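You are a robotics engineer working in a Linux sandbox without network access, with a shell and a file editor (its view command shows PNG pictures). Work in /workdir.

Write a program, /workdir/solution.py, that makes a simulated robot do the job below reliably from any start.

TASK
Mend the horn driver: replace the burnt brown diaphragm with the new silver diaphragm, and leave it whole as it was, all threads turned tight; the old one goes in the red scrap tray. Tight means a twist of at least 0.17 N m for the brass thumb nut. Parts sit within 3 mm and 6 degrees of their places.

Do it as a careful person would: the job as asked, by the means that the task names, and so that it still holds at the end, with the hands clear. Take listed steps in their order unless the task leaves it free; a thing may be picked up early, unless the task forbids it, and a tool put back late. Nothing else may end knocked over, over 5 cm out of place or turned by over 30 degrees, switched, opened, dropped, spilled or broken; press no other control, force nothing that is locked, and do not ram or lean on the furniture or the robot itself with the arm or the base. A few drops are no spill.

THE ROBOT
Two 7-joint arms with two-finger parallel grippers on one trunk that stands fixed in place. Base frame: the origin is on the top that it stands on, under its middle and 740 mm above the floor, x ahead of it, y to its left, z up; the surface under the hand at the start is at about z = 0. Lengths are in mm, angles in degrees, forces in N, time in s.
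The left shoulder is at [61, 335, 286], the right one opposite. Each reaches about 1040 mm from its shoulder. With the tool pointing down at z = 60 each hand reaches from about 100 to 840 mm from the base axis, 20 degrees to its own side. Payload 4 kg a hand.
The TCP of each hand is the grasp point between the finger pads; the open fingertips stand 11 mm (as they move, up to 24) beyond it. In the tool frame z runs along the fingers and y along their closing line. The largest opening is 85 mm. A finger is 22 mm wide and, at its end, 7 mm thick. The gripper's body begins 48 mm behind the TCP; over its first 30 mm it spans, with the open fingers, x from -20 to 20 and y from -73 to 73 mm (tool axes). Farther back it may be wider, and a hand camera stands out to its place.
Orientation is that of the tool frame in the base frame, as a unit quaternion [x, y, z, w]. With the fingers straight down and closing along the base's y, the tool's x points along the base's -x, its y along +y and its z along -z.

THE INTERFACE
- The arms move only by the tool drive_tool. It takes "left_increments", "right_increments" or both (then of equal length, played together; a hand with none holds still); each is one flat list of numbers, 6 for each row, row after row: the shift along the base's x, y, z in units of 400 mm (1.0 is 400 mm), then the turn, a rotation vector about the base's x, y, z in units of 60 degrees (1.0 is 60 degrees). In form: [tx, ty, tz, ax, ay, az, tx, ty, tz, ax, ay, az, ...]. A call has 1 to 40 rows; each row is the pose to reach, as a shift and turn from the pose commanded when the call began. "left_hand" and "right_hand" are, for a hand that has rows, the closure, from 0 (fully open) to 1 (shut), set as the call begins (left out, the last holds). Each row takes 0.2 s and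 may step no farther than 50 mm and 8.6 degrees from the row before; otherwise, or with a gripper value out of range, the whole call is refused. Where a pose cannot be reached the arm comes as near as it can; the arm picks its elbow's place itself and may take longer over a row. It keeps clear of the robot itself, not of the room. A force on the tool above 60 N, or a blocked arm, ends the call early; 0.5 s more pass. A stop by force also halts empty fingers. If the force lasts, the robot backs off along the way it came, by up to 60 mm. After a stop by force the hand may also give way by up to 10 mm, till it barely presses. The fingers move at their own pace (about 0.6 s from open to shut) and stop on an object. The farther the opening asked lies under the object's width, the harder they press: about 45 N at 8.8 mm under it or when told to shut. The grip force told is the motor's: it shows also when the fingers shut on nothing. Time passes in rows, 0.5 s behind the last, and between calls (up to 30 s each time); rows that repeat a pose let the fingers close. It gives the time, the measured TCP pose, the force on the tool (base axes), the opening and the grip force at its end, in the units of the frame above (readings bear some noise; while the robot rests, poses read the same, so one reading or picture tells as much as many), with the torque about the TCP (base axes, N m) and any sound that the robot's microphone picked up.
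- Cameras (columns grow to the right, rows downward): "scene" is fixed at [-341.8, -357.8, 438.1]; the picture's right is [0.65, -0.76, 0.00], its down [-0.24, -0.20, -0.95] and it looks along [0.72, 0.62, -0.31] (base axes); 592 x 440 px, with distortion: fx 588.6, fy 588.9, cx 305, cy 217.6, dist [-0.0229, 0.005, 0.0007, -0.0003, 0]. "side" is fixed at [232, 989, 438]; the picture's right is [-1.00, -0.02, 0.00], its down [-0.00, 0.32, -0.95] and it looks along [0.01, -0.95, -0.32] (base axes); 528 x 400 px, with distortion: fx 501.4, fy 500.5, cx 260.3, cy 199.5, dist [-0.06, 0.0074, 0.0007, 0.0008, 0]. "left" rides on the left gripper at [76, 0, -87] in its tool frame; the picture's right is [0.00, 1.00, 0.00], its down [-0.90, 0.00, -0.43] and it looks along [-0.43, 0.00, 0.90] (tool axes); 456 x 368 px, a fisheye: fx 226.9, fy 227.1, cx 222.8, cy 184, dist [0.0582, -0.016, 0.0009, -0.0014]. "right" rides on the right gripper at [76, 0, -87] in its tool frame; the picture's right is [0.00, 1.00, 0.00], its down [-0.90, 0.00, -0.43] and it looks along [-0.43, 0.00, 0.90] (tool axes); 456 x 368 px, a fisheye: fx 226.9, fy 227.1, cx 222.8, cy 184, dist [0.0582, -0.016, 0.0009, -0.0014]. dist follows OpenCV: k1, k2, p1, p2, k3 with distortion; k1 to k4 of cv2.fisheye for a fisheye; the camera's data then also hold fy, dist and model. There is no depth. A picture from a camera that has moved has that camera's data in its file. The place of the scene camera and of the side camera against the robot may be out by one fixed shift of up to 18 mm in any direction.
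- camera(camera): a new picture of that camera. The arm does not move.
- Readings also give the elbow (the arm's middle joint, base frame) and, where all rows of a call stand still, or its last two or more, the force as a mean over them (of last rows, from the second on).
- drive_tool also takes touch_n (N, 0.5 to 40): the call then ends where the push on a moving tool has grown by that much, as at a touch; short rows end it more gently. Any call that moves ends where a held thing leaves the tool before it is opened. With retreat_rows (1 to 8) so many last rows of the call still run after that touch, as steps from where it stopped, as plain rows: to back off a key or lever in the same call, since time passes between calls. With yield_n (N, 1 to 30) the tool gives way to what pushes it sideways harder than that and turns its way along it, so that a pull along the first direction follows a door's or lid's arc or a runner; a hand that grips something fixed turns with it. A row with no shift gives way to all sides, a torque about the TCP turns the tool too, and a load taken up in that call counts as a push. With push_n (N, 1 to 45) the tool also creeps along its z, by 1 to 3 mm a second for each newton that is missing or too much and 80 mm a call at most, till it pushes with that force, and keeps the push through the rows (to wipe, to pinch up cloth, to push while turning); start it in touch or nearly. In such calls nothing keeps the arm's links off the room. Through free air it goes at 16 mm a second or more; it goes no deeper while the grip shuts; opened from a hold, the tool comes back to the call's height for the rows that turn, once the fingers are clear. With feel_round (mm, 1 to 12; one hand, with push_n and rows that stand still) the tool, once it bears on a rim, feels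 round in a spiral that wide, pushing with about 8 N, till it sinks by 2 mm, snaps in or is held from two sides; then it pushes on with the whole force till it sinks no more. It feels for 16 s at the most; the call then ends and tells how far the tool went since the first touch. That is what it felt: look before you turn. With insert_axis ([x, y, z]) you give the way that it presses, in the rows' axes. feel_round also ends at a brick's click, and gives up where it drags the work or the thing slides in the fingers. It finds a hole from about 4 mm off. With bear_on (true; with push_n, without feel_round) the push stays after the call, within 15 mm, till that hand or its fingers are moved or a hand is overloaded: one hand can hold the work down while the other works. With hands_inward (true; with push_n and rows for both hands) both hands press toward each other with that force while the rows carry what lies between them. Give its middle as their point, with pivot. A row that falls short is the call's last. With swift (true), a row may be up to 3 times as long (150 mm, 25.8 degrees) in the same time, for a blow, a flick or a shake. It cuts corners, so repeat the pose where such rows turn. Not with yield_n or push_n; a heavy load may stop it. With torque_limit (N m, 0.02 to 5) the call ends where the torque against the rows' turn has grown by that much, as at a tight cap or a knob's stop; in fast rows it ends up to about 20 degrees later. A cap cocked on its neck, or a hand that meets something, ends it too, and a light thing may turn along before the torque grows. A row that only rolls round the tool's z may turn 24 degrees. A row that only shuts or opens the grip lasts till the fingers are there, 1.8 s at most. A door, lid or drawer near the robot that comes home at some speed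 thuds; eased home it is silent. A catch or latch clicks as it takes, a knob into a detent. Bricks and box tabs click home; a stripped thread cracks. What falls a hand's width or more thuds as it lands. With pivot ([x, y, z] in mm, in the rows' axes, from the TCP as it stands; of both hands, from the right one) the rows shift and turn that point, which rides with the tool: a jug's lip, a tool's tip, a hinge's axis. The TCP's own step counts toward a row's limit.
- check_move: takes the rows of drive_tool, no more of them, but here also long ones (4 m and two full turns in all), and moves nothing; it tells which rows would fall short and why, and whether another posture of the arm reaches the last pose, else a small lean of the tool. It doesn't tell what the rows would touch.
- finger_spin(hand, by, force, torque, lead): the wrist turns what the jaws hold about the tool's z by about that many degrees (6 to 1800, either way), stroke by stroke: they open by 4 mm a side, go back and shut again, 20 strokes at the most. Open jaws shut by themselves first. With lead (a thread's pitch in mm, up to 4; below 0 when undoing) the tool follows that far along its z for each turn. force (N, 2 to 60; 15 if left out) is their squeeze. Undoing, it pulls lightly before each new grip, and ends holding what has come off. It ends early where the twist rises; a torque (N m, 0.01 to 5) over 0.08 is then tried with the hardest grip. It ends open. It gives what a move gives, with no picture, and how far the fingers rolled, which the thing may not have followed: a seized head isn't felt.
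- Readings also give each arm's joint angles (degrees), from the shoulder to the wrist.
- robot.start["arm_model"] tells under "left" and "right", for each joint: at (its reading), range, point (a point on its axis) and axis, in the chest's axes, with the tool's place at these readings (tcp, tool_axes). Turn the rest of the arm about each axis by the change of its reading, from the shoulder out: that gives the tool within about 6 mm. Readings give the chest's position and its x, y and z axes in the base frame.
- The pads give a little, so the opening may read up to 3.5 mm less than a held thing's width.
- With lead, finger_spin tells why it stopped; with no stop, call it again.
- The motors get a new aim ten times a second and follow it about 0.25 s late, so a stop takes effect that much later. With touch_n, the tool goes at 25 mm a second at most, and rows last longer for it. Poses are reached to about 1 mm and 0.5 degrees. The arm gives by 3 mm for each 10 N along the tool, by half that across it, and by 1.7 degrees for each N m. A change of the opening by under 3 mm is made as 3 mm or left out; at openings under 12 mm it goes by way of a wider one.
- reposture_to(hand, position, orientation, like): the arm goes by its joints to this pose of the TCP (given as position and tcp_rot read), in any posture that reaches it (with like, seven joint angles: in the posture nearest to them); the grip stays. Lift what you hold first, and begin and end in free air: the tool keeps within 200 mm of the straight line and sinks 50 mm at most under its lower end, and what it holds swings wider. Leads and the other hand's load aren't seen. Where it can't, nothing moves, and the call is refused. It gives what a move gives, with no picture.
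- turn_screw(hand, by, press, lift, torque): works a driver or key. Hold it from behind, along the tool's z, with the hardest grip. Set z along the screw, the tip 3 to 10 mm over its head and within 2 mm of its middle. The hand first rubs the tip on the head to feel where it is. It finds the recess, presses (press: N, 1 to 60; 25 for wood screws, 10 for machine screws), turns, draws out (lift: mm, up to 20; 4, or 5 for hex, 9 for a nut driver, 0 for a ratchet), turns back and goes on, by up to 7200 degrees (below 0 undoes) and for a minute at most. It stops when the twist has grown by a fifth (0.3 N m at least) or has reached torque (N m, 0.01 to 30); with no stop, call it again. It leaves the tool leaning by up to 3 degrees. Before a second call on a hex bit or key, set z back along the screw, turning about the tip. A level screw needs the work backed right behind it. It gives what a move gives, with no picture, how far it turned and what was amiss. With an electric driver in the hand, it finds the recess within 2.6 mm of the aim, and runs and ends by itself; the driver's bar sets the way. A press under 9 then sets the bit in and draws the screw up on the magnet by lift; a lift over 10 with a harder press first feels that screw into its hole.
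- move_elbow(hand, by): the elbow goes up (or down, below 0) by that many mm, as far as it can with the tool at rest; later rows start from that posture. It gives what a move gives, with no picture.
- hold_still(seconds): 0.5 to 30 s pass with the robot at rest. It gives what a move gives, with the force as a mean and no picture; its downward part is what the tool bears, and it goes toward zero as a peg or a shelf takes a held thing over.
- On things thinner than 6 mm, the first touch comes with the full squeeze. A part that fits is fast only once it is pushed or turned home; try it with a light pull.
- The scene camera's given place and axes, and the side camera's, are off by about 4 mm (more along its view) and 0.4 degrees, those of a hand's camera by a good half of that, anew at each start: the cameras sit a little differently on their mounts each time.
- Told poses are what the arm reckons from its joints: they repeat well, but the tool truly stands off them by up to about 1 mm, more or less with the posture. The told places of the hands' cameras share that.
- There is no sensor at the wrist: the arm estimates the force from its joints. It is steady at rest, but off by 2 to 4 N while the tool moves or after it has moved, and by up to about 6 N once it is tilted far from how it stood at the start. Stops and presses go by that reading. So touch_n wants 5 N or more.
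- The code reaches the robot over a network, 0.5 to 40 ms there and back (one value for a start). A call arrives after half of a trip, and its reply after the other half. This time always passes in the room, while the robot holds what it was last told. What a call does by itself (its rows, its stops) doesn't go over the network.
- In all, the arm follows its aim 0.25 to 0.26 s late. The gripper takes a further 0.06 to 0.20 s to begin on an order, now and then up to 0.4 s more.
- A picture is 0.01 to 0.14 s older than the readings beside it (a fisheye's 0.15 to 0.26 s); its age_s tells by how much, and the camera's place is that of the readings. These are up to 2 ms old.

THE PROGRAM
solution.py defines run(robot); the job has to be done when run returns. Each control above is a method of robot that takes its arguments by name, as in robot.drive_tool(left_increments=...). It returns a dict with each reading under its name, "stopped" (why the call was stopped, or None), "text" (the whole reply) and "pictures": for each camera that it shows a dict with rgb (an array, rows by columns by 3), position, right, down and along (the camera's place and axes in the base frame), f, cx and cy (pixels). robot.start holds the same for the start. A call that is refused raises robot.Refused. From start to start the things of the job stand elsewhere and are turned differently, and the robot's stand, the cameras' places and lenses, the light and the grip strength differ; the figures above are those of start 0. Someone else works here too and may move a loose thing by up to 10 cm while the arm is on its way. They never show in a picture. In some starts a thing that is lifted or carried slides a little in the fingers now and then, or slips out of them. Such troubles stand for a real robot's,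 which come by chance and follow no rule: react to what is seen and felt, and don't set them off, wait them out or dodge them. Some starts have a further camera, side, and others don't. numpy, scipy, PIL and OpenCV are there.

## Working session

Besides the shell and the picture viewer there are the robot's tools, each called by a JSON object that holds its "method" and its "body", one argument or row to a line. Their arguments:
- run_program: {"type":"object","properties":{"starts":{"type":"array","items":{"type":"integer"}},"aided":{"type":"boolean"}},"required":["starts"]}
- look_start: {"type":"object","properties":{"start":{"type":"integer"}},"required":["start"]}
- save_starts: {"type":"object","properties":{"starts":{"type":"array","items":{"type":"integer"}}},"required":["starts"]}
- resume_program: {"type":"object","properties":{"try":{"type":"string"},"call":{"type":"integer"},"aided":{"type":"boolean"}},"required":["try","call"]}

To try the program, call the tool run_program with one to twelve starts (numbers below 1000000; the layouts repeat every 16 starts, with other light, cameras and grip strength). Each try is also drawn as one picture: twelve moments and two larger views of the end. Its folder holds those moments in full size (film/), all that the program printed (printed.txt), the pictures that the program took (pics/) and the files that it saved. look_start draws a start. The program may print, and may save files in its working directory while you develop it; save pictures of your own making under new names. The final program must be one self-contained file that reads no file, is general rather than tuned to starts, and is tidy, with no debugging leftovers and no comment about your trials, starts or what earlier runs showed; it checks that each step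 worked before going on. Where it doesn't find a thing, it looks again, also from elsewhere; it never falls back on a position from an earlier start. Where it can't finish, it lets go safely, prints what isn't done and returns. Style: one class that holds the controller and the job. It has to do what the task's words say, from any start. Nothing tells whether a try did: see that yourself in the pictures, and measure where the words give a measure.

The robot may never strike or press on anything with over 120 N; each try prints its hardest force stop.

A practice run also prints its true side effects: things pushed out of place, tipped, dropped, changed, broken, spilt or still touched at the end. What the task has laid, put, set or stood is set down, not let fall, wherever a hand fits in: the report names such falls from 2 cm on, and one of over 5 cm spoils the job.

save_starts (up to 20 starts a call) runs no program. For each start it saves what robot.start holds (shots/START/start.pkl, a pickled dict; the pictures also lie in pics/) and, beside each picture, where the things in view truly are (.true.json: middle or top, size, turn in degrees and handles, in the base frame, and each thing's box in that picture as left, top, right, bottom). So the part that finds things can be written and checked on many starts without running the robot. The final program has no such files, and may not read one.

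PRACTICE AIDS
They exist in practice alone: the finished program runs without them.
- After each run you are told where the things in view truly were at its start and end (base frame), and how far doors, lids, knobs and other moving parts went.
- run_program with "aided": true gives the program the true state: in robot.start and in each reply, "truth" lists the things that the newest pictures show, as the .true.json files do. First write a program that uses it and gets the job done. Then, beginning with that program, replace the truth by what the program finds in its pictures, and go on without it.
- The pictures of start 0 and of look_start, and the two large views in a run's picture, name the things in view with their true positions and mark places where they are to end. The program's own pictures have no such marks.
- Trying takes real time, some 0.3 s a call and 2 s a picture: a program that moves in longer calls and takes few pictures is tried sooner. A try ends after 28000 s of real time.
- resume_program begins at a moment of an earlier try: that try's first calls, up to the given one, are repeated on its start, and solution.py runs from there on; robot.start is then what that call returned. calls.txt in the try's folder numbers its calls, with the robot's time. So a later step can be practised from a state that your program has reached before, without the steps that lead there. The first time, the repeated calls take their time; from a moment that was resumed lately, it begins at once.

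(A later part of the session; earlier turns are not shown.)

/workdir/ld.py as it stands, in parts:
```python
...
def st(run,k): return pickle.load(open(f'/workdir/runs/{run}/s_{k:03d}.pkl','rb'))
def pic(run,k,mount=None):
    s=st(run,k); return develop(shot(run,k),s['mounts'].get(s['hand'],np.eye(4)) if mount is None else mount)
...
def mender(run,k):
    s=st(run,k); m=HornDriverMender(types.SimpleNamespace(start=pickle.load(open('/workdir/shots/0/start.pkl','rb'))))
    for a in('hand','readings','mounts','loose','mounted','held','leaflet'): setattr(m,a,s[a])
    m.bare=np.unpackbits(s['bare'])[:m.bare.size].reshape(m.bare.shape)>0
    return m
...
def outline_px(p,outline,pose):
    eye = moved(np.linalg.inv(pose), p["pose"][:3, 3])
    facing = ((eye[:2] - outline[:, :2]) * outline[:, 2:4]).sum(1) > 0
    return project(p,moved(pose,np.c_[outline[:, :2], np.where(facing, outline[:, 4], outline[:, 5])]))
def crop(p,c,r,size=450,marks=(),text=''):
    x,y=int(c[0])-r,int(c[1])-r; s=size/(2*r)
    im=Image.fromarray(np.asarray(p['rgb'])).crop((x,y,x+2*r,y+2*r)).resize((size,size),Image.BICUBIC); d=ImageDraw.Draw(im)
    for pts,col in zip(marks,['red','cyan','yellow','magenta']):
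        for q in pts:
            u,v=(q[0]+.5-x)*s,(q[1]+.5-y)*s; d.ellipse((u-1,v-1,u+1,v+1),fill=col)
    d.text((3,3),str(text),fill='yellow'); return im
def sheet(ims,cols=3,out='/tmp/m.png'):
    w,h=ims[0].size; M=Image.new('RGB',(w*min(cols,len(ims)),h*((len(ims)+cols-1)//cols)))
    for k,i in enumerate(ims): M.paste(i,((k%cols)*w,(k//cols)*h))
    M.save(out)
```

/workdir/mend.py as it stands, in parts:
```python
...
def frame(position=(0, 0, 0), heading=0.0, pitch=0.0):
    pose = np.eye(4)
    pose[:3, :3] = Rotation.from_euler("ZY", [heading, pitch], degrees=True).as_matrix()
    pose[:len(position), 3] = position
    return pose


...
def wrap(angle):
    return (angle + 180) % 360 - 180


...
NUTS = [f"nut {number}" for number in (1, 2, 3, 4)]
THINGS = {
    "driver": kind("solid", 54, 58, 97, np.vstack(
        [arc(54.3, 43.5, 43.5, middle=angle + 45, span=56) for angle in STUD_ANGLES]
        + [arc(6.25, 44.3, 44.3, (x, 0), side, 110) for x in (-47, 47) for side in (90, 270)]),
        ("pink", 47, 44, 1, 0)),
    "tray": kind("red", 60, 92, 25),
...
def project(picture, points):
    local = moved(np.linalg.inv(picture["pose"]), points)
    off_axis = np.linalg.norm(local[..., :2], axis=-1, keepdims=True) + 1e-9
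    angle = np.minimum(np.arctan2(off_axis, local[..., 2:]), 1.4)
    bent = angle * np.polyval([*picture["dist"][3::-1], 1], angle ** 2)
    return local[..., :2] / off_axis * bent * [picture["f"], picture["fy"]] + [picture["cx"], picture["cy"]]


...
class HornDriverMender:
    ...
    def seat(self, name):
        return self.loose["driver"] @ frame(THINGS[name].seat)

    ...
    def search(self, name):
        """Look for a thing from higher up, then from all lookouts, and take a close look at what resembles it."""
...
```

{"method": "run_program", "body": {
  "starts": [1,2,4,22,23,25,28,30,15,26,16,21],
  "aided": true
}}

```text
start 1: the program ran to its end; ended at 4810 s after 1863 calls; force stops 0; side effects: none; picture: runs/012_start1/film.png
truly, at the start (base frame, mm): horn driver magnet middle [585.0, -108.0, 41.0], turned 66.0 degrees; new silver diaphragm middle [456.0, 37.0, 8.0], turned -20.0 degrees; blue clamp ring middle [585.0, -108.0, 61.0], turned 66.0 degrees; black back cover middle [585.0, -108.0, 74.0], turned 66.0 degrees; brass thumb nut middle [568.0, -65.0, 83.0], turned 66.0 degrees; brass thumb nut middle [542.0, -125.0, 83.0], turned 66.0 degrees; brass thumb nut middle [601.0, -151.0, 83.0], turned 66.0 degrees; brass thumb nut middle [627.0, -91.0, 83.0], turned 66.0 degrees; burnt brown diaphragm middle [585.0, -108.0, 51.0], turned 66.0 degrees; red scrap tray top [979.0, 3.0, 4.0], turned -1.0 degrees; leaflet middle [690.0, 221.0, 133.0], turned -10.0 degrees
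truly, at the end (base frame, mm): horn driver magnet middle [585.0, -108.0, 41.0], turned 66.0 degrees; new silver diaphragm middle [586.0, -107.0, 51.0], turned 66.0 degrees; blue clamp ring middle [585.0, -107.0, 61.0], turned 67.0 degrees; yellow damping pad middle [585.0, -107.0, 67.0], turned 68.0 degrees; black back cover middle [585.0, -108.0, 74.0], turned 66.0 degrees; brass thumb nut middle [568.0, -65.0, 83.0], turned 58.0 degrees; brass thumb nut middle [542.0, -124.0, 83.0], turned -87.0 degrees; brass thumb nut middle [602.0, -150.0, 83.0], turned -76.0 degrees; brass thumb nut middle [628.0, -91.0, 83.0], turned 38.0 degrees; burnt brown diaphragm middle [988.0, 0.0, 12.0], turned 121.0 degrees; red scrap tray top [979.0, 3.0, 4.0], turned -1.0 degrees
Hitch in 'fit the pad': the pad is nowhere to be seen
Hitch in 'fit the pad': the pad is nowhere to be seen
Hitch in 'fit the pad': the pad is nowhere to be seen
Hitch in 'fit the pad': the pad is nowhere to be seen
Hitch in 'screw on nut 2': nut 2 hasn't taken its thread
Hitch in 'screw on nut 2': nut 2 hasn't taken its thread
The horn driver is mended.
1863 calls 320 pics 4810s sim 6752s real

start 2: the program ran to its end; ended at 8902 s after 3821 calls; force stops 0; side effects: none; picture: runs/012_start2/film.png
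truly, at the start (base frame, mm): horn driver magnet middle [495.0, -58.0, 41.0], turned -13.0 degrees; new silver diaphragm middle [419.0, 139.0, 8.0], turned -178.0 degrees; blue clamp ring middle [495.0, -58.0, 61.0], turned -13.0 degrees; black back cover middle [495.0, -58.0, 74.0], turned -13.0 degrees; brass thumb nut middle [534.0, -34.0, 83.0], turned -13.0 degrees; brass thumb nut middle [470.0, -19.0, 83.0], turned -13.0 degrees; brass thumb nut middle [456.0, -83.0, 83.0], turned -13.0 degrees; brass thumb nut middle [519.0, -97.0, 83.0], turned -13.0 degrees; burnt brown diaphragm middle [495.0, -58.0, 51.0], turned -13.0 degrees; red scrap tray top [725.0, -15.0, 4.0], turned -26.0 degrees; leaflet middle [578.0, 288.0, 133.0], turned -9.0 degrees; red scrap tray middle [725.0, -15.0, 15.0], turned -26.0 degrees
truly, at the end (base frame, mm): horn driver magnet middle [494.0, -59.0, 41.0], turned -19.0 degrees; new silver diaphragm middle [495.0, -59.0, 51.0], turned -19.0 degrees; blue clamp ring middle [494.0, -59.0, 61.0], turned -19.0 degrees; black back cover middle [494.0, -58.0, 74.0], turned -19.0 degrees; brass thumb nut middle [536.0, -39.0, 83.0], turned 151.0 degrees; brass thumb nut middle [474.0, -17.0, 83.0], turned 161.0 degrees; brass thumb nut middle [453.0, -79.0, 83.0], turned 99.0 degrees; brass thumb nut middle [515.0, -100.0, 83.0], turned -27.0 degrees; burnt brown diaphragm middle [728.0, -17.0, 12.0], turned -30.0 degrees; red scrap tray top [725.0, -15.0, 4.0], turned -26.0 degrees
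Hitch in 'fit the pad': the pad is nowhere to be seen
Hitch in 'fit the pad': the pad is nowhere to be seen
Hitch in 'screw on nut 2': nut 2 hasn't taken its thread
Hitch in 'tighten the nuts': the nuts don't hold the cover down evenly
Hitch in 'tighten the nuts': the nuts don't hold the cover down evenly
Hitch in 'tighten the nuts': the nuts don't hold the cover down evenly
Hitch in 'tighten the nuts': the nuts don't hold the cover down evenly
Hitch in 'tighten the nuts': the nuts don't get tight
Hitch in 'tighten the nuts': the nuts don't get tight
The horn driver is mended.
3821 calls 548 pics 8902s sim 13617s real

start 4: the program ran to its end; ended at 2520 s after 1137 calls; force stops 0; side effects: none; picture: runs/012_start4/film.png
truly, at the start (base frame, mm): horn driver magnet middle [250.0, 131.0, 41.0], turned -112.0 degrees; new silver diaphragm middle [231.0, 337.0, 8.0], turned 179.0 degrees; blue clamp ring middle [250.0, 131.0, 61.0], turned -112.0 degrees; black back cover middle [250.0, 131.0, 74.0], turned -112.0 degrees; brass thumb nut middle [268.0, 88.0, 83.0], turned -112.0 degrees; brass thumb nut middle [292.0, 149.0, 83.0], turned -112.0 degrees; brass thumb nut middle [232.0, 173.0, 83.0], turned -112.0 degrees; brass thumb nut middle [208.0, 113.0, 83.0], turned -112.0 degrees; burnt brown diaphragm middle [250.0, 131.0, 51.0], turned -112.0 degrees; red scrap tray top [347.0, -150.0, 4.0], turned -87.0 degrees; leaflet middle [505.0, 196.0, 133.0], turned -98.0 degrees; red scrap tray middle [347.0, -150.0, 15.0], turned -87.0 degrees
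truly, at the end (base frame, mm): horn driver magnet middle [250.0, 131.0, 41.0], turned -112.0 degrees; new silver diaphragm middle [250.0, 131.0, 51.0], turned -112.0 degrees; blue clamp ring middle [250.0, 132.0, 61.0], turned -112.0 degrees; black back cover middle [251.0, 131.0, 74.0], turned -112.0 degrees; brass thumb nut middle [376.0, 63.0, 11.0], turned -172.0 degrees; brass thumb nut middle [331.0, 219.0, 13.0], turned 71.0 degrees; brass thumb nut middle [266.0, 251.0, 13.0], turned 82.0 degrees; brass thumb nut middle [170.0, 35.0, 13.0], turned 119.0 degrees; burnt brown diaphragm middle [348.0, -148.0, 12.0], turned -150.0 degrees; red scrap tray top [347.0, -150.0, 4.0], turned -87.0 degrees
Hitch in 'fit the pad': the pad is nowhere to be seen
Hitch in 'fit the pad': the pad is nowhere to be seen
Hitch in 'screw on nut 1': the nut 1 is not in the fingers
Hitch in 'screw on nut 1': the nut 1 can't be made out well enough
Hitch in 'screw on nut 1': the nut 1 can't be made out well enough
Hitch in 'screw on nut 1': the nut 1 can't be made out well enough
Hitch in 'screw on nut 1': the nut 1 can't be made out well enough
Hitch in 'screw on nut 1': the nut 1 can't be made out well enough
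Hitch in 'screw on nut 1': the nut 1 can't be made out well enough
Hitch in 'screw on nut 1': the nut 1 can't be made out well enough
Not done: screw on nut 1; screw on nut 2; screw on nut 3; screw on nut 4; tighten the nuts.
1137 calls 267 pics 2520s sim 2865s real

start 22: the program ran to its end; ended at 7444 s after 3205 calls; force stops 0; side effects: none; picture: runs/012_start22/film.png
truly, at the start (base frame, mm): horn driver magnet middle [243.0, 109.0, 41.0], turned 136.0 degrees; new silver diaphragm middle [412.0, 304.0, 8.0], turned 30.0 degrees; blue clamp ring middle [243.0, 109.0, 61.0], turned 136.0 degrees; black back cover middle [243.0, 109.0, 74.0], turned 136.0 degrees; brass thumb nut middle [197.0, 108.0, 83.0], turned 136.0 degrees; brass thumb nut middle [244.0, 63.0, 83.0], turned 136.0 degrees; brass thumb nut middle [289.0, 110.0, 83.0], turned 136.0 degrees; brass thumb nut middle [242.0, 155.0, 83.0], turned 136.0 degrees; burnt brown diaphragm middle [243.0, 109.0, 51.0], turned 136.0 degrees; red scrap tray top [39.0, -148.0, 4.0], turned -137.0 degrees; leaflet middle [529.0, -33.0, 133.0], turned -156.0 degrees
truly, at the end (base frame, mm): horn driver magnet middle [244.0, 109.0, 41.0], turned 131.0 degrees; new silver diaphragm middle [244.0, 108.0, 51.0], turned 132.0 degrees; blue clamp ring middle [244.0, 109.0, 61.0], turned 131.0 degrees; black back cover middle [244.0, 109.0, 74.0], turned 131.0 degrees; brass thumb nut middle [198.0, 112.0, 83.0], turned -31.0 degrees; brass thumb nut middle [241.0, 63.0, 83.0], turned -33.0 degrees; brass thumb nut middle [290.0, 105.0, 83.0], turned -37.0 degrees; brass thumb nut middle [247.0, 154.0, 83.0], turned 2.0 degrees; burnt brown diaphragm middle [38.0, -148.0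, 12.0], turned 0.0 degrees; red scrap tray top [39.0, -148.0, 4.0], turned -137.0 degrees
Hitch in 'tighten the nuts': the nuts don't hold the cover down evenly
Hitch in 'tighten the nuts': the nuts don't hold the cover down evenly
Hitch in 'tighten the nuts': the nuts don't hold the cover down evenly
Hitch in 'tighten the nuts': the nuts don't hold the cover down evenly
Hitch in 'tighten the nuts': the nuts don't hold the cover down evenly
Hitch in 'tighten the nuts': the nuts don't hold the cover down evenly
Hitch in 'tighten the nuts': the nuts don't hold the cover down evenly
Hitch in 'tighten the nuts': the nuts don't hold the cover down evenly
Not done: tighten the nuts.
3205 calls 437 pics 7444s sim 11497s real

start 23: the program ran to its end; ended at 3003 s after 1222 calls; force stops 0; side effects: none; picture: runs/012_start23/film.png
truly, at the start (base frame, mm): horn driver magnet middle [304.0, 117.0, 41.0], turned -113.0 degrees; new silver diaphragm middle [206.0, 315.0, 8.0], turned 97.0 degrees; blue clamp ring middle [304.0, 117.0, 61.0], turned -113.0 degrees; black back cover middle [304.0, 117.0, 74.0], turned -113.0 degrees; brass thumb nut middle [321.0, 75.0, 83.0], turned -113.0 degrees; brass thumb nut middle [346.0, 134.0, 83.0], turned -113.0 degrees; brass thumb nut middle [286.0, 160.0, 83.0], turned -113.0 degrees; brass thumb nut middle [261.0, 100.0, 83.0], turned -113.0 degrees; burnt brown diaphragm middle [304.0, 117.0, 51.0], turned -113.0 degrees; red scrap tray top [277.0, -125.0, 4.0], turned -88.0 degrees; leaflet middle [572.0, 273.0, 133.0], turned -101.0 degrees; red scrap tray middle [277.0, -125.0, 15.0], turned -88.0 degrees
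truly, at the end (base frame, mm): horn driver magnet middle [304.0, 117.0, 41.0], turned -113.0 degrees; new silver diaphragm middle [304.0, 118.0, 52.0], turned -113.0 degrees; blue clamp ring middle [304.0, 117.0, 61.0], turned -113.0 degrees; yellow damping pad middle [304.0, 117.0, 67.0], turned -113.0 degrees; black back cover middle [171.0, 48.0, 8.0], turned -90.0 degrees; brass thumb nut middle [379.0, 7.0, 13.0], turned 161.0 degrees; brass thumb nut middle [380.0, 228.0, 13.0], turned 70.0 degrees; brass thumb nut middle [202.0, 202.0, 13.0], turned 100.0 degrees; brass thumb nut middle [268.0, 14.0, 13.0], turned 90.0 degrees; burnt brown diaphragm middle [278.0, -125.0, 12.0], turned -150.0 degrees; red scrap tray top [277.0, -125.0, 4.0], turned -88.0 degrees
Hitch in 'fit the pad': the pad is nowhere to be seen
Hitch in 'fit the pad': the pad is nowhere to be seen
Hitch in 'fit the pad': the pad is nowhere to be seen
Hitch in 'fit the pad': the pad is nowhere to be seen
Hitch in 'fit the pad': the pad is nowhere to be seen
Hitch in 'fit the pad': the pad is nowhere to be seen
Hitch in 'fit the pad': the pad is nowhere to be seen
Hitch in 'fit the pad': the pad is nowhere to be seen
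Not done: fit the pad; fit the cover; screw on nut 1; screw on nut 2; screw on nut 3; screw on nut 4; tighten the nuts.
1222 calls 254 pics 3003s sim 3132s real

start 25: the program ran to its end; ended at 4511 s after 1786 calls; force stops 0; side effects: none; picture: runs/012_start25/film.png
truly, at the start (base frame, mm): horn driver magnet middle [600.0, -16.0, 41.0], turned 40.0 degrees; new silver diaphragm middle [759.0, -20.0, 8.0], turned -41.0 degrees; blue clamp ring middle [600.0, -16.0, 61.0], turned 40.0 degrees; black back cover middle [600.0, -16.0, 74.0], turned 40.0 degrees; brass thumb nut middle [604.0, 30.0, 83.0], turned 40.0 degrees; brass thumb nut middle [554.0, -11.0, 83.0], turned 40.0 degrees; brass thumb nut middle [595.0, -61.0, 83.0], turned 40.0 degrees; brass thumb nut middle [645.0, -20.0, 83.0], turned 40.0 degrees; burnt brown diaphragm middle [600.0, -16.0, 51.0], turned 40.0 degrees; red scrap tray top [978.0, 24.0, 4.0], turned 4.0 degrees; leaflet middle [640.0, 308.0, 133.0], turned 9.0 degrees
truly, at the end (base frame, mm): horn driver magnet middle [600.0, -15.0, 41.0], turned 39.0 degrees; new silver diaphragm middle [599.0, -15.0, 51.0], turned 40.0 degrees; blue clamp ring middle [599.0, -16.0, 61.0], turned 39.0 degrees; black back cover middle [600.0, -15.0, 74.0], turned 39.0 degrees; brass thumb nut middle [605.0, 30.0, 83.0], turned 35.0 degrees; brass thumb nut middle [554.0, -11.0, 83.0], turned 70.0 degrees; brass thumb nut middle [595.0, -61.0, 83.0], turned -66.0 degrees; brass thumb nut middle [645.0, -20.0, 83.0], turned 14.0 degrees; burnt brown diaphragm middle [990.0, 22.0, 12.0], turned 26.0 degrees; red scrap tray top [978.0, 24.0, 4.0], turned 4.0 degrees
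Hitch in 'fit the pad': the pad is nowhere to be seen
Hitch in 'fit the pad': the pad is nowhere to be seen
Hitch in 'fit the pad': the pad is nowhere to be seen
Hitch in 'fit the pad': the pad is nowhere to be seen
Hitch in 'fit the pad': the pad is nowhere to be seen
Hitch in 'tighten the nuts': the nuts don't hold the cover down evenly
Hitch in 'tighten the nuts': the nuts don't hold the cover down evenly
Hitch in 'tighten the nuts': the nuts don't hold the cover down evenly
The horn driver is mended.
1786 calls 319 pics 4511s sim 5678s real

start 28: the program ran to its end; ended at 9181 s after 3753 calls; force stops 0; side effects: none; picture: runs/012_start28/film.png
truly, at the start (base frame, mm): horn driver magnet middle [535.0, -233.0, 41.0], turned -30.0 degrees; new silver diaphragm middle [595.0, -52.0, 8.0], turned 84.0 degrees; blue clamp ring middle [535.0, -233.0, 61.0], turned -30.0 degrees; black back cover middle [535.0, -233.0, 74.0], turned -30.0 degrees; brass thumb nut middle [579.0, -220.0, 83.0], turned -30.0 degrees; brass thumb nut middle [523.0, -188.0, 83.0], turned -30.0 degrees; brass thumb nut middle [490.0, -245.0, 83.0], turned -30.0 degrees; brass thumb nut middle [547.0, -277.0, 83.0], turned -30.0 degrees; burnt brown diaphragm middle [535.0, -233.0, 51.0], turned -30.0 degrees; red scrap tray top [910.0, -149.0, 4.0], turned -6.0 degrees; leaflet middle [680.0, 217.0, 133.0], turned 0.0 degrees
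truly, at the end (base frame, mm): horn driver magnet middle [535.0, -232.0, 41.0], turned -29.0 degrees; new silver diaphragm middle [535.0, -232.0, 52.0], turned -30.0 degrees; blue clamp ring middle [535.0, -233.0, 61.0], turned -30.0 degrees; yellow damping pad middle [535.0, -233.0, 67.0], turned -30.0 degrees; black back cover middle [386.0, -197.0, 8.0], turned 30.0 degrees; brass thumb nut middle [668.0, -233.0, 13.0], turned -179.0 degrees; brass thumb nut middle [490.0, -105.0, 13.0], turned -171.0 degrees; brass thumb nut middle [476.0, -352.0, 13.0], turned -169.0 degrees; brass thumb nut middle [607.0, -345.0, 13.0], turned -179.0 degrees; burnt brown diaphragm middle [918.0, -145.0, 12.0], turned -31.0 degrees; red scrap tray top [910.0, -149.0, 4.0], turned -6.0 degrees
Hitch in 'fit the pad': the pad can't be made out well enough
Hitch in 'fit the pad': the pad can't be made out well enough
Hitch in 'fit the pad': the pad can't be made out well enough
Hitch in 'fit the pad': the pad can't be made out well enough
Hitch in 'fit the pad': the pad can't be made out well enough
Hitch in 'fit the pad': the pad can't be made out well enough
Hitch in 'fit the pad': the pad can't be made out well enough
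Hitch in 'fit the pad': the pad can't be made out well enough
Not done: fit the pad; fit the cover; screw on nut 1; screw on nut 2; screw on nut 3; screw on nut 4; tighten the nuts.
3753 calls 827 pics 9181s sim 7041s real

start 30: the program ran to its end; ended at 2202 s after 800 calls; force stops 0; side effects: none; picture: runs/012_start30/film.png
truly, at the start (base frame, mm): horn driver magnet middle [627.0, 50.0, 41.0], turned 12.0 degrees; new silver diaphragm middle [580.0, -186.0, 8.0], turned -150.0 degrees; blue clamp ring middle [627.0, 50.0, 61.0], turned 12.0 degrees; black back cover middle [627.0, 50.0, 74.0], turned 12.0 degrees; brass thumb nut middle [652.0, 88.0, 83.0], turned 12.0 degrees; brass thumb nut middle [588.0, 75.0, 83.0], turned 12.0 degrees; brass thumb nut middle [601.0, 12.0, 83.0], turned 12.0 degrees; brass thumb nut middle [665.0, 25.0, 83.0], turned 12.0 degrees; burnt brown diaphragm middle [627.0, 50.0, 51.0], turned 12.0 degrees; red scrap tray top [943.0, -61.0, 4.0], turned -2.0 degrees; leaflet middle [584.0, 250.0, 133.0], turned 0.0 degrees
truly, at the end (base frame, mm): horn driver magnet middle [627.0, 50.0, 41.0], turned 12.0 degrees; new silver diaphragm middle [627.0, 50.0, 52.0], turned 12.0 degrees; blue clamp ring middle [628.0, 50.0, 61.0], turned 12.0 degrees; black back cover middle [627.0, 50.0, 74.0], turned 12.0 degrees; brass thumb nut middle [652.0, 88.0, 84.0], turned 26.0 degrees; brass thumb nut middle [456.0, -30.0, 13.0], turned -2.0 degrees; brass thumb nut middle [547.0, 46.0, 13.0], turned -41.0 degrees; brass thumb nut middle [478.0, -118.0, 13.0], turned -70.0 degrees; burnt brown diaphragm middle [948.0, -55.0, 12.0], turned 30.0 degrees; red scrap tray top [943.0, -61.0, 4.0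], turned -2.0 degrees
Hitch in 'put the old diaphragm in the tray': the old diaphragm can't be made out well enough
Hitch in 'fit the pad': the pad is nowhere to be seen
Hitch in 'screw on nut 2': no hand can take the nut 2 where it belongs
Hitch in 'screw on nut 2': no hand can take the nut 2 where it belongs
Hitch in 'screw on nut 2': no hand can take the nut 2 where it belongs
Hitch in 'screw on nut 2': no hand can take the nut 2 where it belongs
Hitch in 'screw on nut 2': no hand can take the nut 2 where it belongs
Hitch in 'screw on nut 2': no hand can take the nut 2 where it belongs
Hitch in 'screw on nut 2': no hand can take the nut 2 where it belongs
Hitch in 'screw on nut 2': no hand can take the nut 2 where it belongs
Not done: screw on nut 2; screw on nut 3; screw on nut 4; tighten the nuts.
800 calls 155 pics 2202s sim 3107s real

start 15: the program ran to its end; ended at 3694 s after 1550 calls; force stops 0; side effects: none; picture: runs/012_start15/film.png
truly, at the start (base frame, mm): horn driver magnet middle [643.0, -22.0, 41.0], turned 57.0 degrees; new silver diaphragm middle [454.0, 31.0, 8.0], turned 88.0 degrees; blue clamp ring middle [643.0, -22.0, 61.0], turned 57.0 degrees; black back cover middle [643.0, -22.0, 74.0], turned 57.0 degrees; brass thumb nut middle [633.0, 23.0, 83.0], turned 57.0 degrees; brass thumb nut middle [598.0, -32.0, 83.0], turned 57.0 degrees; brass thumb nut middle [653.0, -67.0, 83.0], turned 57.0 degrees; brass thumb nut middle [688.0, -12.0, 83.0], turned 57.0 degrees; burnt brown diaphragm middle [643.0, -22.0, 51.0], turned 57.0 degrees; red scrap tray top [827.0, 9.0, 4.0], turned 2.0 degrees; leaflet middle [556.0, 333.0, 133.0], turned 3.0 degrees
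truly, at the end (base frame, mm): horn driver magnet middle [643.0, -22.0, 41.0], turned 57.0 degrees; new silver diaphragm middle [644.0, -22.0, 52.0], turned 58.0 degrees; blue clamp ring middle [644.0, -22.0, 61.0], turned 58.0 degrees; black back cover middle [644.0, -21.0, 74.0], turned 57.0 degrees; brass thumb nut middle [634.0, 23.0, 84.0], turned 156.0 degrees; brass thumb nut middle [534.0, -98.0, 13.0], turned 59.0 degrees; brass thumb nut middle [572.0, -195.0, 11.0], turned 148.0 degrees; brass thumb nut middle [558.0, -182.0, 13.0], turned 21.0 degrees; burnt brown diaphragm middle [830.0, 8.0, 12.0], turned 120.0 degrees; red scrap tray top [827.0, 9.0, 4.0], turned 2.0 degrees
Hitch in 'fit the pad': the pad is nowhere to be seen
Hitch in 'screw on nut 2': the nut 2 can't be made out well enough
Hitch in 'screw on nut 2': the nut 2 can't be made out well enough
Hitch in 'screw on nut 2': the nut 2 can't be made out well enough
Hitch in 'screw on nut 2': the nut 2 can't be made out well enough
Hitch in 'screw on nut 2': the nut 2 can't be made out well enough
Hitch in 'screw on nut 2': the nut 2 can't be made out well enough
Hitch in 'screw on nut 2': the nut 2 can't be made out well enough
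Hitch in 'screw on nut 2': the nut 2 can't be made out well enough
Not done: screw on nut 2; screw on nut 3; screw on nut 4; tighten the nuts.
1550 calls 332 pics 3694s sim 4490s real

start 26: the program ran to its end; ended at 3286 s after 1239 calls; force stops 0; side effects: none; picture: runs/012_start26/film.png
truly, at the start (base frame, mm): horn driver magnet middle [537.0, -113.0, 41.0], turned -17.0 degrees; new silver diaphragm middle [615.0, 75.0, 8.0], turned -138.0 degrees; blue clamp ring middle [537.0, -113.0, 61.0], turned -17.0 degrees; black back cover middle [537.0, -113.0, 74.0], turned -17.0 degrees; brass thumb nut middle [578.0, -92.0, 83.0], turned -17.0 degrees; brass thumb nut middle [516.0, -73.0, 83.0], turned -17.0 degrees; brass thumb nut middle [497.0, -135.0, 83.0], turned -17.0 degrees; brass thumb nut middle [559.0, -154.0, 83.0], turned -17.0 degrees; burnt brown diaphragm middle [537.0, -113.0, 51.0], turned -17.0 degrees; red scrap tray top [893.0, 67.0, 4.0], turned 7.0 degrees; leaflet middle [598.0, 373.0, 133.0], turned 10.0 degrees
truly, at the end (base frame, mm): horn driver magnet middle [537.0, -113.0, 41.0], turned -17.0 degrees; new silver diaphragm middle [538.0, -113.0, 51.0], turned -17.0 degrees; blue clamp ring middle [538.0, -113.0, 61.0], turned -17.0 degrees; black back cover middle [537.0, -114.0, 74.0], turned -17.0 degrees; brass thumb nut middle [578.0, -92.0, 83.0], turned 111.0 degrees; brass thumb nut middle [516.0, -73.0, 83.0], turned 64.0 degrees; brass thumb nut middle [497.0, -135.0, 83.0], turned 147.0 degrees; brass thumb nut middle [559.0, -154.0, 83.0], turned 137.0 degrees; burnt brown diaphragm middle [900.0, 66.0, 12.0], turned 29.0 degrees; red scrap tray top [893.0, 67.0, 4.0],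 turned 7.0 degrees
The horn driver is mended.
1239 calls 194 pics 3286s sim 4581s real

start 16: the program ran to its end; ended at 9407 s after 4090 calls; force stops 0; side effects: none; picture: runs/012_start16/film.png
truly, at the start (base frame, mm): horn driver magnet middle [191.0, 131.0, 41.0], turned -115.0 degrees; new silver diaphragm middle [354.0, 288.0, 8.0], turned 84.0 degrees; blue clamp ring middle [191.0, 131.0, 61.0], turned -115.0 degrees; black back cover middle [191.0, 131.0, 74.0], turned -115.0 degrees; brass thumb nut middle [206.0, 88.0, 83.0], turned -115.0 degrees; brass thumb nut middle [234.0, 146.0, 83.0], turned -115.0 degrees; brass thumb nut middle [176.0, 174.0, 83.0], turned -115.0 degrees; brass thumb nut middle [148.0, 115.0, 83.0], turned -115.0 degrees; burnt brown diaphragm middle [191.0, 131.0, 51.0], turned -115.0 degrees; red scrap tray top [379.0, -9.0, 4.0], turned -12.0 degrees; red scrap tray middle [379.0, -9.0, 15.0], turned -12.0 degrees; leaflet middle [598.0, 157.0, 133.0], turned -90.0 degrees
truly, at the end (base frame, mm): horn driver magnet middle [191.0, 132.0, 41.0], turned -122.0 degrees; new silver diaphragm middle [191.0, 132.0, 51.0], turned -122.0 degrees; blue clamp ring middle [191.0, 132.0, 61.0], turned -122.0 degrees; black back cover middle [191.0, 133.0, 74.0], turned -122.0 degrees; brass thumb nut middle [201.0, 87.0, 83.0], turned -135.0 degrees; brass thumb nut middle [235.0, 142.0, 83.0], turned -157.0 degrees; brass thumb nut middle [181.0, 177.0, 83.0], turned -158.0 degrees; brass thumb nut middle [146.0, 122.0, 83.0], turned -179.0 degrees; burnt brown diaphragm middle [380.0, -8.0, 12.0], turned -120.0 degrees; red scrap tray top [379.0, -9.0, 4.0], turned -12.0 degrees
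Hitch in 'tighten the nuts': the nuts don't hold the cover down evenly
Hitch in 'tighten the nuts': the nuts don't hold the cover down evenly
Hitch in 'tighten the nuts': the nuts don't hold the cover down evenly
Hitch in 'tighten the nuts': the nuts don't hold the cover down evenly
Hitch in 'tighten the nuts': the nuts don't hold the cover down evenly
Hitch in 'tighten the nuts': the nuts don't hold the cover down evenly
Hitch in 'tighten the nuts': the nuts don't hold the cover down evenly
Hitch in 'tighten the nuts': the nuts don't hold the cover down evenly
Not done: tighten the nuts.
4090 calls 545 pics 9407s sim 13813s real

start 21: the program ran to its end; ended at 1739 s after 638 calls; force stops 0; side effects: none; picture: runs/012_start21/film.png
truly, at the start (base frame, mm): horn driver magnet middle [277.0, 129.0, 41.0], turned -129.0 degrees; new silver diaphragm middle [247.0, 363.0, 8.0], turned -45.0 degrees; blue clamp ring middle [277.0, 129.0, 61.0], turned -129.0 degrees; black back cover middle [277.0, 129.0, 74.0], turned -129.0 degrees; brass thumb nut middle [281.0, 83.0, 83.0], turned -129.0 degrees; brass thumb nut middle [323.0, 134.0, 83.0], turned -129.0 degrees; brass thumb nut middle [272.0, 175.0, 83.0], turned -129.0 degrees; brass thumb nut middle [231.0, 125.0, 83.0], turned -129.0 degrees; burnt brown diaphragm middle [277.0, 129.0, 51.0], turned -129.0 degrees; red scrap tray top [217.0, -89.0, 4.0], turned -88.0 degrees; leaflet middle [520.0, 351.0, 133.0], turned -103.0 degrees; red scrap tray middle [217.0, -89.0, 15.0], turned -88.0 degrees; horn flare middle [584.0, -267.0, 49.0], turned -88.0 degrees
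truly, at the end (base frame, mm): horn driver magnet middle [277.0, 129.0, 41.0], turned -129.0 degrees; new silver diaphragm middle [277.0, 130.0, 52.0], turned -129.0 degrees; blue clamp ring middle [277.0, 128.0, 61.0], turned 51.0 degrees; yellow damping pad middle [277.0, 129.0, 67.0], turned 51.0 degrees; black back cover middle [459.0, 3.0, 8.0], turned -150.0 degrees; brass thumb nut middle [349.0, 15.0, 13.0], turned 110.0 degrees; brass thumb nut middle [197.0, 53.0, 13.0], turned 88.0 degrees; brass thumb nut middle [251.0, 253.0, 13.0], turned 31.0 degrees; brass thumb nut middle [170.0, 150.0, 13.0], turned 10.0 degrees; burnt brown diaphragm middle [218.0, -89.0, 12.0], turned -127.0 degrees; red scrap tray top [217.0, -89.0, 4.0], turned -88.0 degrees
Hitch in 'fit the ring': the ring is not in the fingers
Hitch in 'fit the pad': the right hand fell short of its pose
Hitch in 'fit the pad': the right hand fell short of its pose
Hitch in 'fit the pad': the right hand fell short of its pose
Hitch in 'fit the pad': the right hand fell short of its pose
Hitch in 'fit the pad': the right hand fell short of its pose
Hitch in 'fit the pad': the right hand fell short of its pose
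Hitch in 'fit the pad': the right hand fell short of its pose
Hitch in 'fit the pad': the right hand fell short of its pose
Hitch in 'withdraw': the right hand fell short of its pose
Hitch in 'withdraw': the right hand fell short of its pose
Hitch in 'withdraw': the right hand fell short of its pose
Hitch in 'withdraw': the right hand fell short of its pose
Hitch in 'withdraw': the right hand fell short of its pose
Hitch in 'withdraw': the right hand fell short of its pose
Hitch in 'withdraw': the right hand fell short of its pose
Hitch in 'withdraw': the right hand fell short of its pose
Not done: fit the pad; fit the cover; screw on nut 1; screw on nut 2; screw on nut 3; screw on nut 4; tighten the nuts; take the hands clear.
638 calls 111 pics 1739s sim 2707s real
```

```bash
cd /workdir; for s in 1 2 22 25 26 16; do echo "== $s"; awk '/^> tighten/{f=1; printf "\n T: "} f&&/finge/{match($0,/rolled: [-0-9]+/); r=substr($0,RSTART+8,RLENGTH-8); match($0,/strokes: [0-9]+/); k=substr($0,RSTART+9,RLENGTH-9); printf "%s/%s%s ", r,k, ($0~/torque asked/?"T":($0~/STOP/?"S":""))}' runs/012_start$s/trace.txt | cut -c1-260 | head -7; echo; done; grep -h -o "STOP [a-z' ,:]*" runs/012_*/trace.txt | sort | uniq -c; grep -h -i -E "sound|heard" runs/012_*/trace.txt | sed 's/.*TEXT//' | cut -c1-200 | head
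```

```text
== 1

 T: 150/2 150/2 150/2 150/2 150/2 150/2 150/2 150/2 92/3T 150/2 69/3T 69/3T 2/2T 1/2T 150/3 1/2T 2/2T 2/2T 47/2T 1/2T 1/2T 1/2T 1/2T 0/2T 

== 2

 T: 150/2 150/2 150/2 150/2 150/2 150/2 150/2 150/2 92/3T 150/2 69/3T 69/3T 0/2T 11/2T 27/2T 150/2 1/2T 1/2T 69/3T 2/2T 12/2T 150/2 1/2T 1/2T 1/2T 1/2T 1/2T 2/2T 
 T: 0/2T 37/2T 150/3 2/2T 0/2T 150/3 1/2T 1/2T 0/2T 1/2T 150/3 1/2T 0/2T 150/3 1/2T 1/2T 0/2T 15/2T 40/2T 1/2T 1/2T 150/2 0/2T 1/2T 0/2T 2/2T 150/2 1/2T 1/2T 2/2T 2/2T 1/2T 
 T: 1/2T 8/2T 1/2T 2/2T 
 T: 1/2T 1/2T 1/2T 2/2T 
 T: 14/2T 150/3 150/3 1/2T 0/2T 150/2 2/2T 1/2T 0/2T 2/2T 150/3 69/3T 1/2T 150/2 2/2T 1/2T 1/2T 113/4T 150/3 0/2T 1/2T 27/2T 2/2T 1/2T 150/2 150/3 150/3 1/2T 1/2T 150/3 1/2T 17/2T 2/2T 150/3 1/2T 150/2 2/2T 150/3 150/3 0/2T 41/2T 114/3T 1/2T 1/2T 1/2T 1/2T 150
 T: 150/3 0/2T 1/2T 150/3 1/2T 150/2 0/2T 1/2T 2/2T 15/2T 1/2T 1/2T 150/2 1/2T 1/2T 14/2T 1/2T 1/2T 150/3 0/2T 2/2T 1/2T 17/2T 0/2T 1/2T 150/3 16/2T 1/2T 1/2T 1/2T 1/2T 15/2T 150/3 150/2 0/2T 0/2T 1/2T 150/2 0/2T 0/2T 2/2T 2/2T 150/3 1/2T 1/2T 2/2T 1/2T 150/2 

== 22

 T: 150/2 150/2 150/2 150/2 150/2 150/2 150/2 150/2 92/3T 47/2T 70/3T 69/3T 0/2T 150/2 0/2T 1/2T 1/2T 1/2T 1/2T 2/2T 
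 T: 1/2T 150/3 0/2T 1/2T 150/2 150/2 1/2T 1/2T 41/2T 1/2T 1/2T 1/2T 2/2T 150/2 1/2T 1/2T 2/2T 0/2T 150/3 150/2 150/2 1/2T 2/2T 1/2T 150/2 1/2T 2/2T 1/2T 8/2T 0/2T 1/2T 150/3 2/2T 1/2T 2/2T 1/2T 
 T: 2/2T 1/2T 2/2T 0/2T 
 T: 1/2T 47/2T 150/3 0/2T 150/2 0/2T 150/3 0/2T 150/2 12/2T 1/2T 36/2T 150/2 1/2T 150/2 1/2T 0/2T 1/2T 1/2T 1/2T 
 T: 1/2T 1/2T 0/2T 1/2T 
 T: 150/3 1/2T 1/2T 2/2T 0/2T 1/2T 0/2T 1/2T 

== 25

 T: 150/2 150/2 150/2 150/2 150/2 150/2 150/2 150/2 92/3T 92/3T 70/3T 69/3T 2/2T 1/2T 1/2T 1/2T 
 T: 150/3 150/3 17/2T 2/2T 1/2T 1/2T 0/2T 1/2T 
 T: 8/2T 2/2T 2/2T 0/2T 
 T: 2/2T 2/2T 1/2T 0/2T 

== 26

 T: 150/2 150/2 150/2 150/2 150/2 150/2 150/2 150/2 92/3T 53/2T 115/3T 69/3T 150/2 0/2T 1/2T 2/2T 1/2T 1/2T 1/2T 1/2T 

== 16

 T: 150/2 150/2 150/2 150/2 150/2 150/2 150/2 150/2 110/4T 47/2T 115/3T 110/3T 0/2T 27/2T 150/3 150/2 0/2T 11/2T 150/2 2/2T 1/2T 1/2T 1/2T 33/2T 0/2T 1/2T 8/2T 150/3 1/2T 2/2T 8/2T 150/2 1/2T 1/2T 2/2T 69/3T 0/2T 150/2 67/4T 114/3T 150/3 2/2T 150/2 14/2T 1/2T 
 T: 150/2 1/2T 150/2 2/2T 1/2T 140/4T 1/2T 8/2T 1/2T 2/2T 150/2 1/2T 150/2 1/2T 150/3 8/2T 150/3 150/2 1/2T 150/3 150/2 2/2T 1/2T 0/2T 2/2T 150/3 0/2T 69/3T 1/2T 2/2T 1/2T 115/3T 10/2T 2/2T 150/2 2/2T 47/2T 1/2T 0/2T 0/2T 2/2T 1/2T 0/2T 1/2T 
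 T: 43/2T 1/2T 150/3 2/2T 10/2T 1/2T 1/2T 0/2T 
 T: 1/2T 150/2 18/2T 1/2T 150/3 2/2T 2/2T 2/2T 150/2 2/2T 0/2T 1/2T 150/3 1/2T 2/2T 1/2T 150/2 150/3 1/2T 1/2T 150/3 60/3T 150/2 1/2T 0/2T 1/2T 1/2T 2/2T 
 T: 0/2T 2/2T 11/2T 1/2T 
 T: 150/2 1/2T 1/2T 0/2T 1/2T 150/3 1/2T 0/2T 150/3 1/2T 150/3 1/2T 150/3 8/2T 2/2T 2/2T 21/2T 0/2T 2/2T 0/2T 1/2T 1/2T 48/2T 8/2T 150/3 150/2 2/2T 1/2T 150/2 114/3T 1/2T 0/2T 2/2T 1/2T 2/2T 2/2T 

     51 STOP it has come off its thread and is still held 
     50 STOP stopped in row 
    425 STOP the twist at the wrist rose to the torque asked for 
```

```bash
cd /workdir && python3 - <<'E'
import re,glob
for d in sorted(glob.glob('runs/012_*')):
    L=open(d+'/trace.txt').read().split('\n'); out=[];ins=[]
    for i,l in enumerate(L):
        if '> holds_fast' in l:
            F=[float(re.search(r'F\[(.*?)\]',x).group(1).split()[2]) for x in L[i+1:i+4]]; Z=[float(re.search(r'<(.*?)>',x).group(1).split()[2]) for x in L[i+1:i+4]]
            out.append(f"{F[0]-F[1]:.1f}/{Z[1]-Z[0]:.1f}")
        if '> insert' in l:
            j=i
            while '> release' not in L[j] and '> spin_on' not in L[j] and '! insert' not in L[j]: j+=1
            seg=L[i:j]
            fits=[x for x in seg if '= fit' in x]; a,b=[[float(v) for v in m.split()[:2]] for m in re.findall(r'<(.*?)>',fits[-1])[:2]] if fits else ([0,0],[0,0])
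            low=[x.split()[-1] for x in seg if '< lower' in x]
            ins.append(f"{((a[0]-b[0])**2+(a[1]-b[1])**2)**.5:.1f}:{','.join(low)}{'F' if any('feel' in x for x in seg) else ''}")
    print(d[-2:],'pull',' '.join(out),'| ins',' '.join(ins))
E
```

```text
t1 pull 7.8/0.0 4.9/0.0 4.5/0.0 7.7/0.0 5.5/0.0 7.5/0.0 | ins 0.8:2.30 0.6:2.01 0.4:1.60 0.1:1.50 0.3:1.70 0.5:6.30F 0.3:1.80 0.4:1.69 0.4:2.10
15 pull 7.2/0.0 | ins 0.3:2.30 0.4:2.10 0.2:1.90 0.6:1.90
16 pull 11.3/0.0 7.7/0.0 8.6/0.0 10.0/0.0 | ins 0.0:2.30 0.9:2.00 0.2:1.99 0.4:6.60F 0.4:1.70 0.6:1.90 0.2:1.60
t2 pull 7.7/0.0 4.9/0.0 8.7/0.0 8.2/0.0 7.4/0.0 | ins 0.0:1.90 0.6:2.00 0.4:2.00 0.5:1.40 0.4:2.00 0.6:3.70 0.1:1.70 0.3:2.00
21 pull  | ins 0.4:2.00 0.0: 0.3:1.90
22 pull 6.0/0.0 7.5/0.1 8.9/0.0 8.3/0.1 | ins 0.2:2.20 0.1:2.00 0.2:1.80 0.2:1.80 0.6:2.00 0.6:1.80 1.0:9.10F
23 pull  | ins 0.3:1.79 0.8:2.70
25 pull 7.3/0.1 7.2/0.0 7.7/0.0 7.3/0.1 | ins 0.6:1.80 0.4:1.80 0.4:1.90 0.3:1.60 0.6:1.90 0.7:2.00 0.4:1.70
26 pull 8.4/0.0 10.5/0.0 8.3/0.0 8.1/0.0 | ins 0.4:2.20 0.3:2.00 0.5:1.90 0.2:1.70 0.6:1.40 0.6:1.90 0.2:1.50
28 pull  | ins 0.3:1.80 0.9:2.10
30 pull 7.2/0.0 | ins 0.2:2.40 0.3:2.10 0.2:2.10 0.1:1.60
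t4 pull  | ins 0.4:2.00 0.2:1.89 0.3:1.80 0.0:
```

```bash
cd /workdir && cat >> ld.py <<'E'
def truth(run,k):
    t=st(run,k)['truth']; return t if isinstance(t,list) else t['things']
def lines(run): return open(f'/workdir/runs/{run}/trace.txt').read().split('\n')
E
python3 - <<'E'
from ld import *
import re
for r in ('012_start26','012_start16','012_start25'):
    L=lines(r); i0=[i for i,l in enumerate(L) if l.startswith('> tighten')][0]
    ev={n:[] for n in NUTS}; cur=None
    for l in L[i0:]:
        if '> nip_up' in l: cur=l.split('(')[1][:5]; first=True
        if 'PIC' in l and cur and first:
            k=int(l.split()[-1]); first=False; m=st(r,k); seat=(m['loose']['driver']@frame(THINGS[cur].seat))[:2,3]
            t=[t for t in truth(r,k) if 'nut' in t['name'] and np.linalg.norm(t['centre'][:2]-seat)<10]
            ev[cur].append(f"[{t[0]['yaw']:.0f}]" if t else '[?]')
        if 'finge' in l: ev[cur].append(re.search(r'rolled: (\d+)',l).group(1)+('T' if 'torque asked' in l else ''))
    for n in NUTS: print(r[-2:],n,' '.join(ev[n][:34]),'...',ev[n][-2])
E
```

```text
26 nut 1 [152] 150 [2] 150 [-148] 92T [113] 150 [111] 1T ... [111]
26 nut 2 [170] 150 [20] 150 [-130] 53T [156] 0T [150] 1T ... [150]
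26 nut 3 [141] 150 [-9] 150 [-159] 115T [63] 1T [64] 1T ... [64]
26 nut 4 [159] 150 [9] 150 [-141] 69T [139] 2T [137] 1T ... [137]
16 nut 1 [13] 150 [-137] 150 [73] 110T [-103] 0T [-103] 0T [-104] 1T [-104] 0T [-104] 1T [-104] 1T [-104] 0T [-105] 150 [-107] 1T [-107] 150 [-109] 1T [-109] 1T [-110] 150 [-111] 150 ... [-135]
16 nut 2 [-92] 150 [118] 150 [-32] 47T [-97] 27T [-118] 11T [-124] 1T [-124] 1T [-125] 2T [-125] 1T [-126] 150 [-128] 2T [-129] 2T [-129] 1T [-130] 140T [-131] 2T [-132] 1T [-132] 150 ... [-157]
16 nut 3 [-37] 150 [173] 150 [23] 115T [-126] 150 [-128] 150 [-130] 1T [-130] 8T [-130] 8T [-131] 2T [-131] 67T [-133] 150 [-134] 2T [-135] 150 [-136] 1T [-137] 150 [-138] 150 [-140] 1T ... [-157]
16 nut 4 [-126] 150 [84] 150 [-66] 110T [-148] 150 [-154] 2T [-154] 33T [-155] 150 [-157] 150 [-159] 69T [-160] 114T [-162] 14T [-163] 0T [-163] 2T [-164] 8T [-164] 1T [-165] 8T [-165] 150 ... [-179]
25 nut 1 [83] 150 [-67] 150 [143] 92T [38] 2T [37] 150 [36] 1T [35] 8T [35] 2T ... [35]
25 nut 2 [-9] 150 [-159] 150 [52] 92T [-53] 1T [-62] 150 [-66] 1T [-66] 2T [-66] 2T ... [-66]
25 nut 3 [93] 150 [-57] 150 [153] 70T [67] 1T [66] 17T [65] 0T [71] 2T [68] 1T ... [68]
25 nut 4 [42] 150 [-108] 150 [102] 69T [17] 1T [16] 2T [19] 1T [19] 0T [14] 0T ... [14]
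```

```bash
cd /workdir && python3 - <<'E'
from ld import *
import re
for s in (1,2,22,25,26,16):
    L=lines(f'012_start{s}'); R=[]
    for i,l in enumerate(L):
        if "_hand': 1.0}" in l:
            v=[[float(re.search(p,x).group(1)) for p in (r' h([-\d.]+)',r'Tz([-\d.]+)',r' g([\d.]+)')] for x in L[i:i+3]]
            R.append([wrap(v[0][0]-12-v[1][0])*-1,wrap(v[1][0]-v[2][0]),v[1][1],v[2][1],v[1][2]])
    R=np.array(R); print(s,len(R),'short,spring,Tz wound,Tz open,grip',R.mean(0),R.std(0))
O=THINGS['pad'].outline; ims=[]
for s in (1,23,28,25):
    r=f'012_start{s}'; L=lines(r); i=[i for i,l in enumerate(L) if '> is_seated (pad' in l][0]
    while '< is_seated' not in L[i]:
        if 'PIC' in L[i]: k=int(L[i].split()[-1])
        i+=1
    print(s,L[i-1]); m=mender(r,k+1); p=pic(r,k); ims.append(crop(p,project(p,m.seat('pad')[:3,3]),55,330,[outline_px(p,O,m.seat('pad'))],s))
for s in (2,22,25,16):
    r=f'012_start{s}'; L=lines(r); i=i0=[i for i,l in enumerate(L) if '> is_seated (cover, nut' in l][0]
    while '< is_seated' not in L[i]:
        if 'PIC' in L[i]: k=int(L[i].split()[-1])
        i+=1
    print(s,L[i-1]); m=mender(r,k+1); p=pic(r,k); ims.append(crop(p,project(p,m.seat('pad')[:3,3]),100,330,[outline_px(p,THINGS[n].outline,m.seat(n)) for n in NUTS],s))
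sheet(ims,4)
E
```

```text
1 14 short,spring,Tz wound,Tz open,grip [ 0.44  0.51  0.26  0.03 45.9 ] [0.16 0.1  0.08 0.09 0.22]
2 126 short,spring,Tz wound,Tz open,grip [ 0.46  0.42  0.17 -0.03 53.69] [0.2  0.22 0.09 0.07 0.33]
22 106 short,spring,Tz wound,Tz open,grip [ 0.49  0.47  0.02 -0.22 39.77] [0.21 0.16 0.15 0.13 0.32]
25 22 short,spring,Tz wound,Tz open,grip [ 0.57  0.53  0.18 -0.06 41.74] [0.17 0.09 0.13 0.09 0.26]
26 11 short,spring,Tz wound,Tz open,grip [ 0.54  0.5   0.13 -0.09 39.75] [0.15 0.06 0.1  0.06 0.2 ]
16 146 short,spring,Tz wound,Tz open,grip [ 0.43  0.42 -0.06 -0.27 53.73] [0.19 0.19 0.13 0.11 0.28]
1   = fit <583.1 -107.5 60.0 h66.9 t0.0> -> (<583.0 -107.4 60.0 h55.2 t0.0>, 0.98)
23   = fit <303.8 117.0 60.0 h-112.8 t0.0> -> (<304.2 116.1 60.0 h-132.6 t0.0>, 1.00)
28   = fit <534.4 -232.1 60.0 h-29.0 t0.0> -> (<534.9 -232.7 60.0 h-46.4 t0.0>, 1.00)
25   = fit <599.2 -15.2 60.0 h40.0 t0.0> -> (<599.2 -15.2 60.0 h22.8 t0.0>, 1.00)
2   = fit <518.3 -97.5 71.0 h-14.0 t0.0> -> (<517.6 -97.4 71.0 h-8.4 t0.0>, 0.61)
22   = fit <198.3 107.6 71.0 h135.8 t0.0> -> (<198.4 107.4 71.0 h116.8 t0.0>, 0.83)
25   = fit <594.6 -61.2 71.0 h39.4 t0.0> -> (<594.1 -61.4 71.0 h46.9 t0.0>, 0.83)
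16   = fit <176.9 174.6 71.0 h-116.8 t0.0> -> (<176.7 174.3 71.0 h-126.6 t0.0>, 0.76)
```

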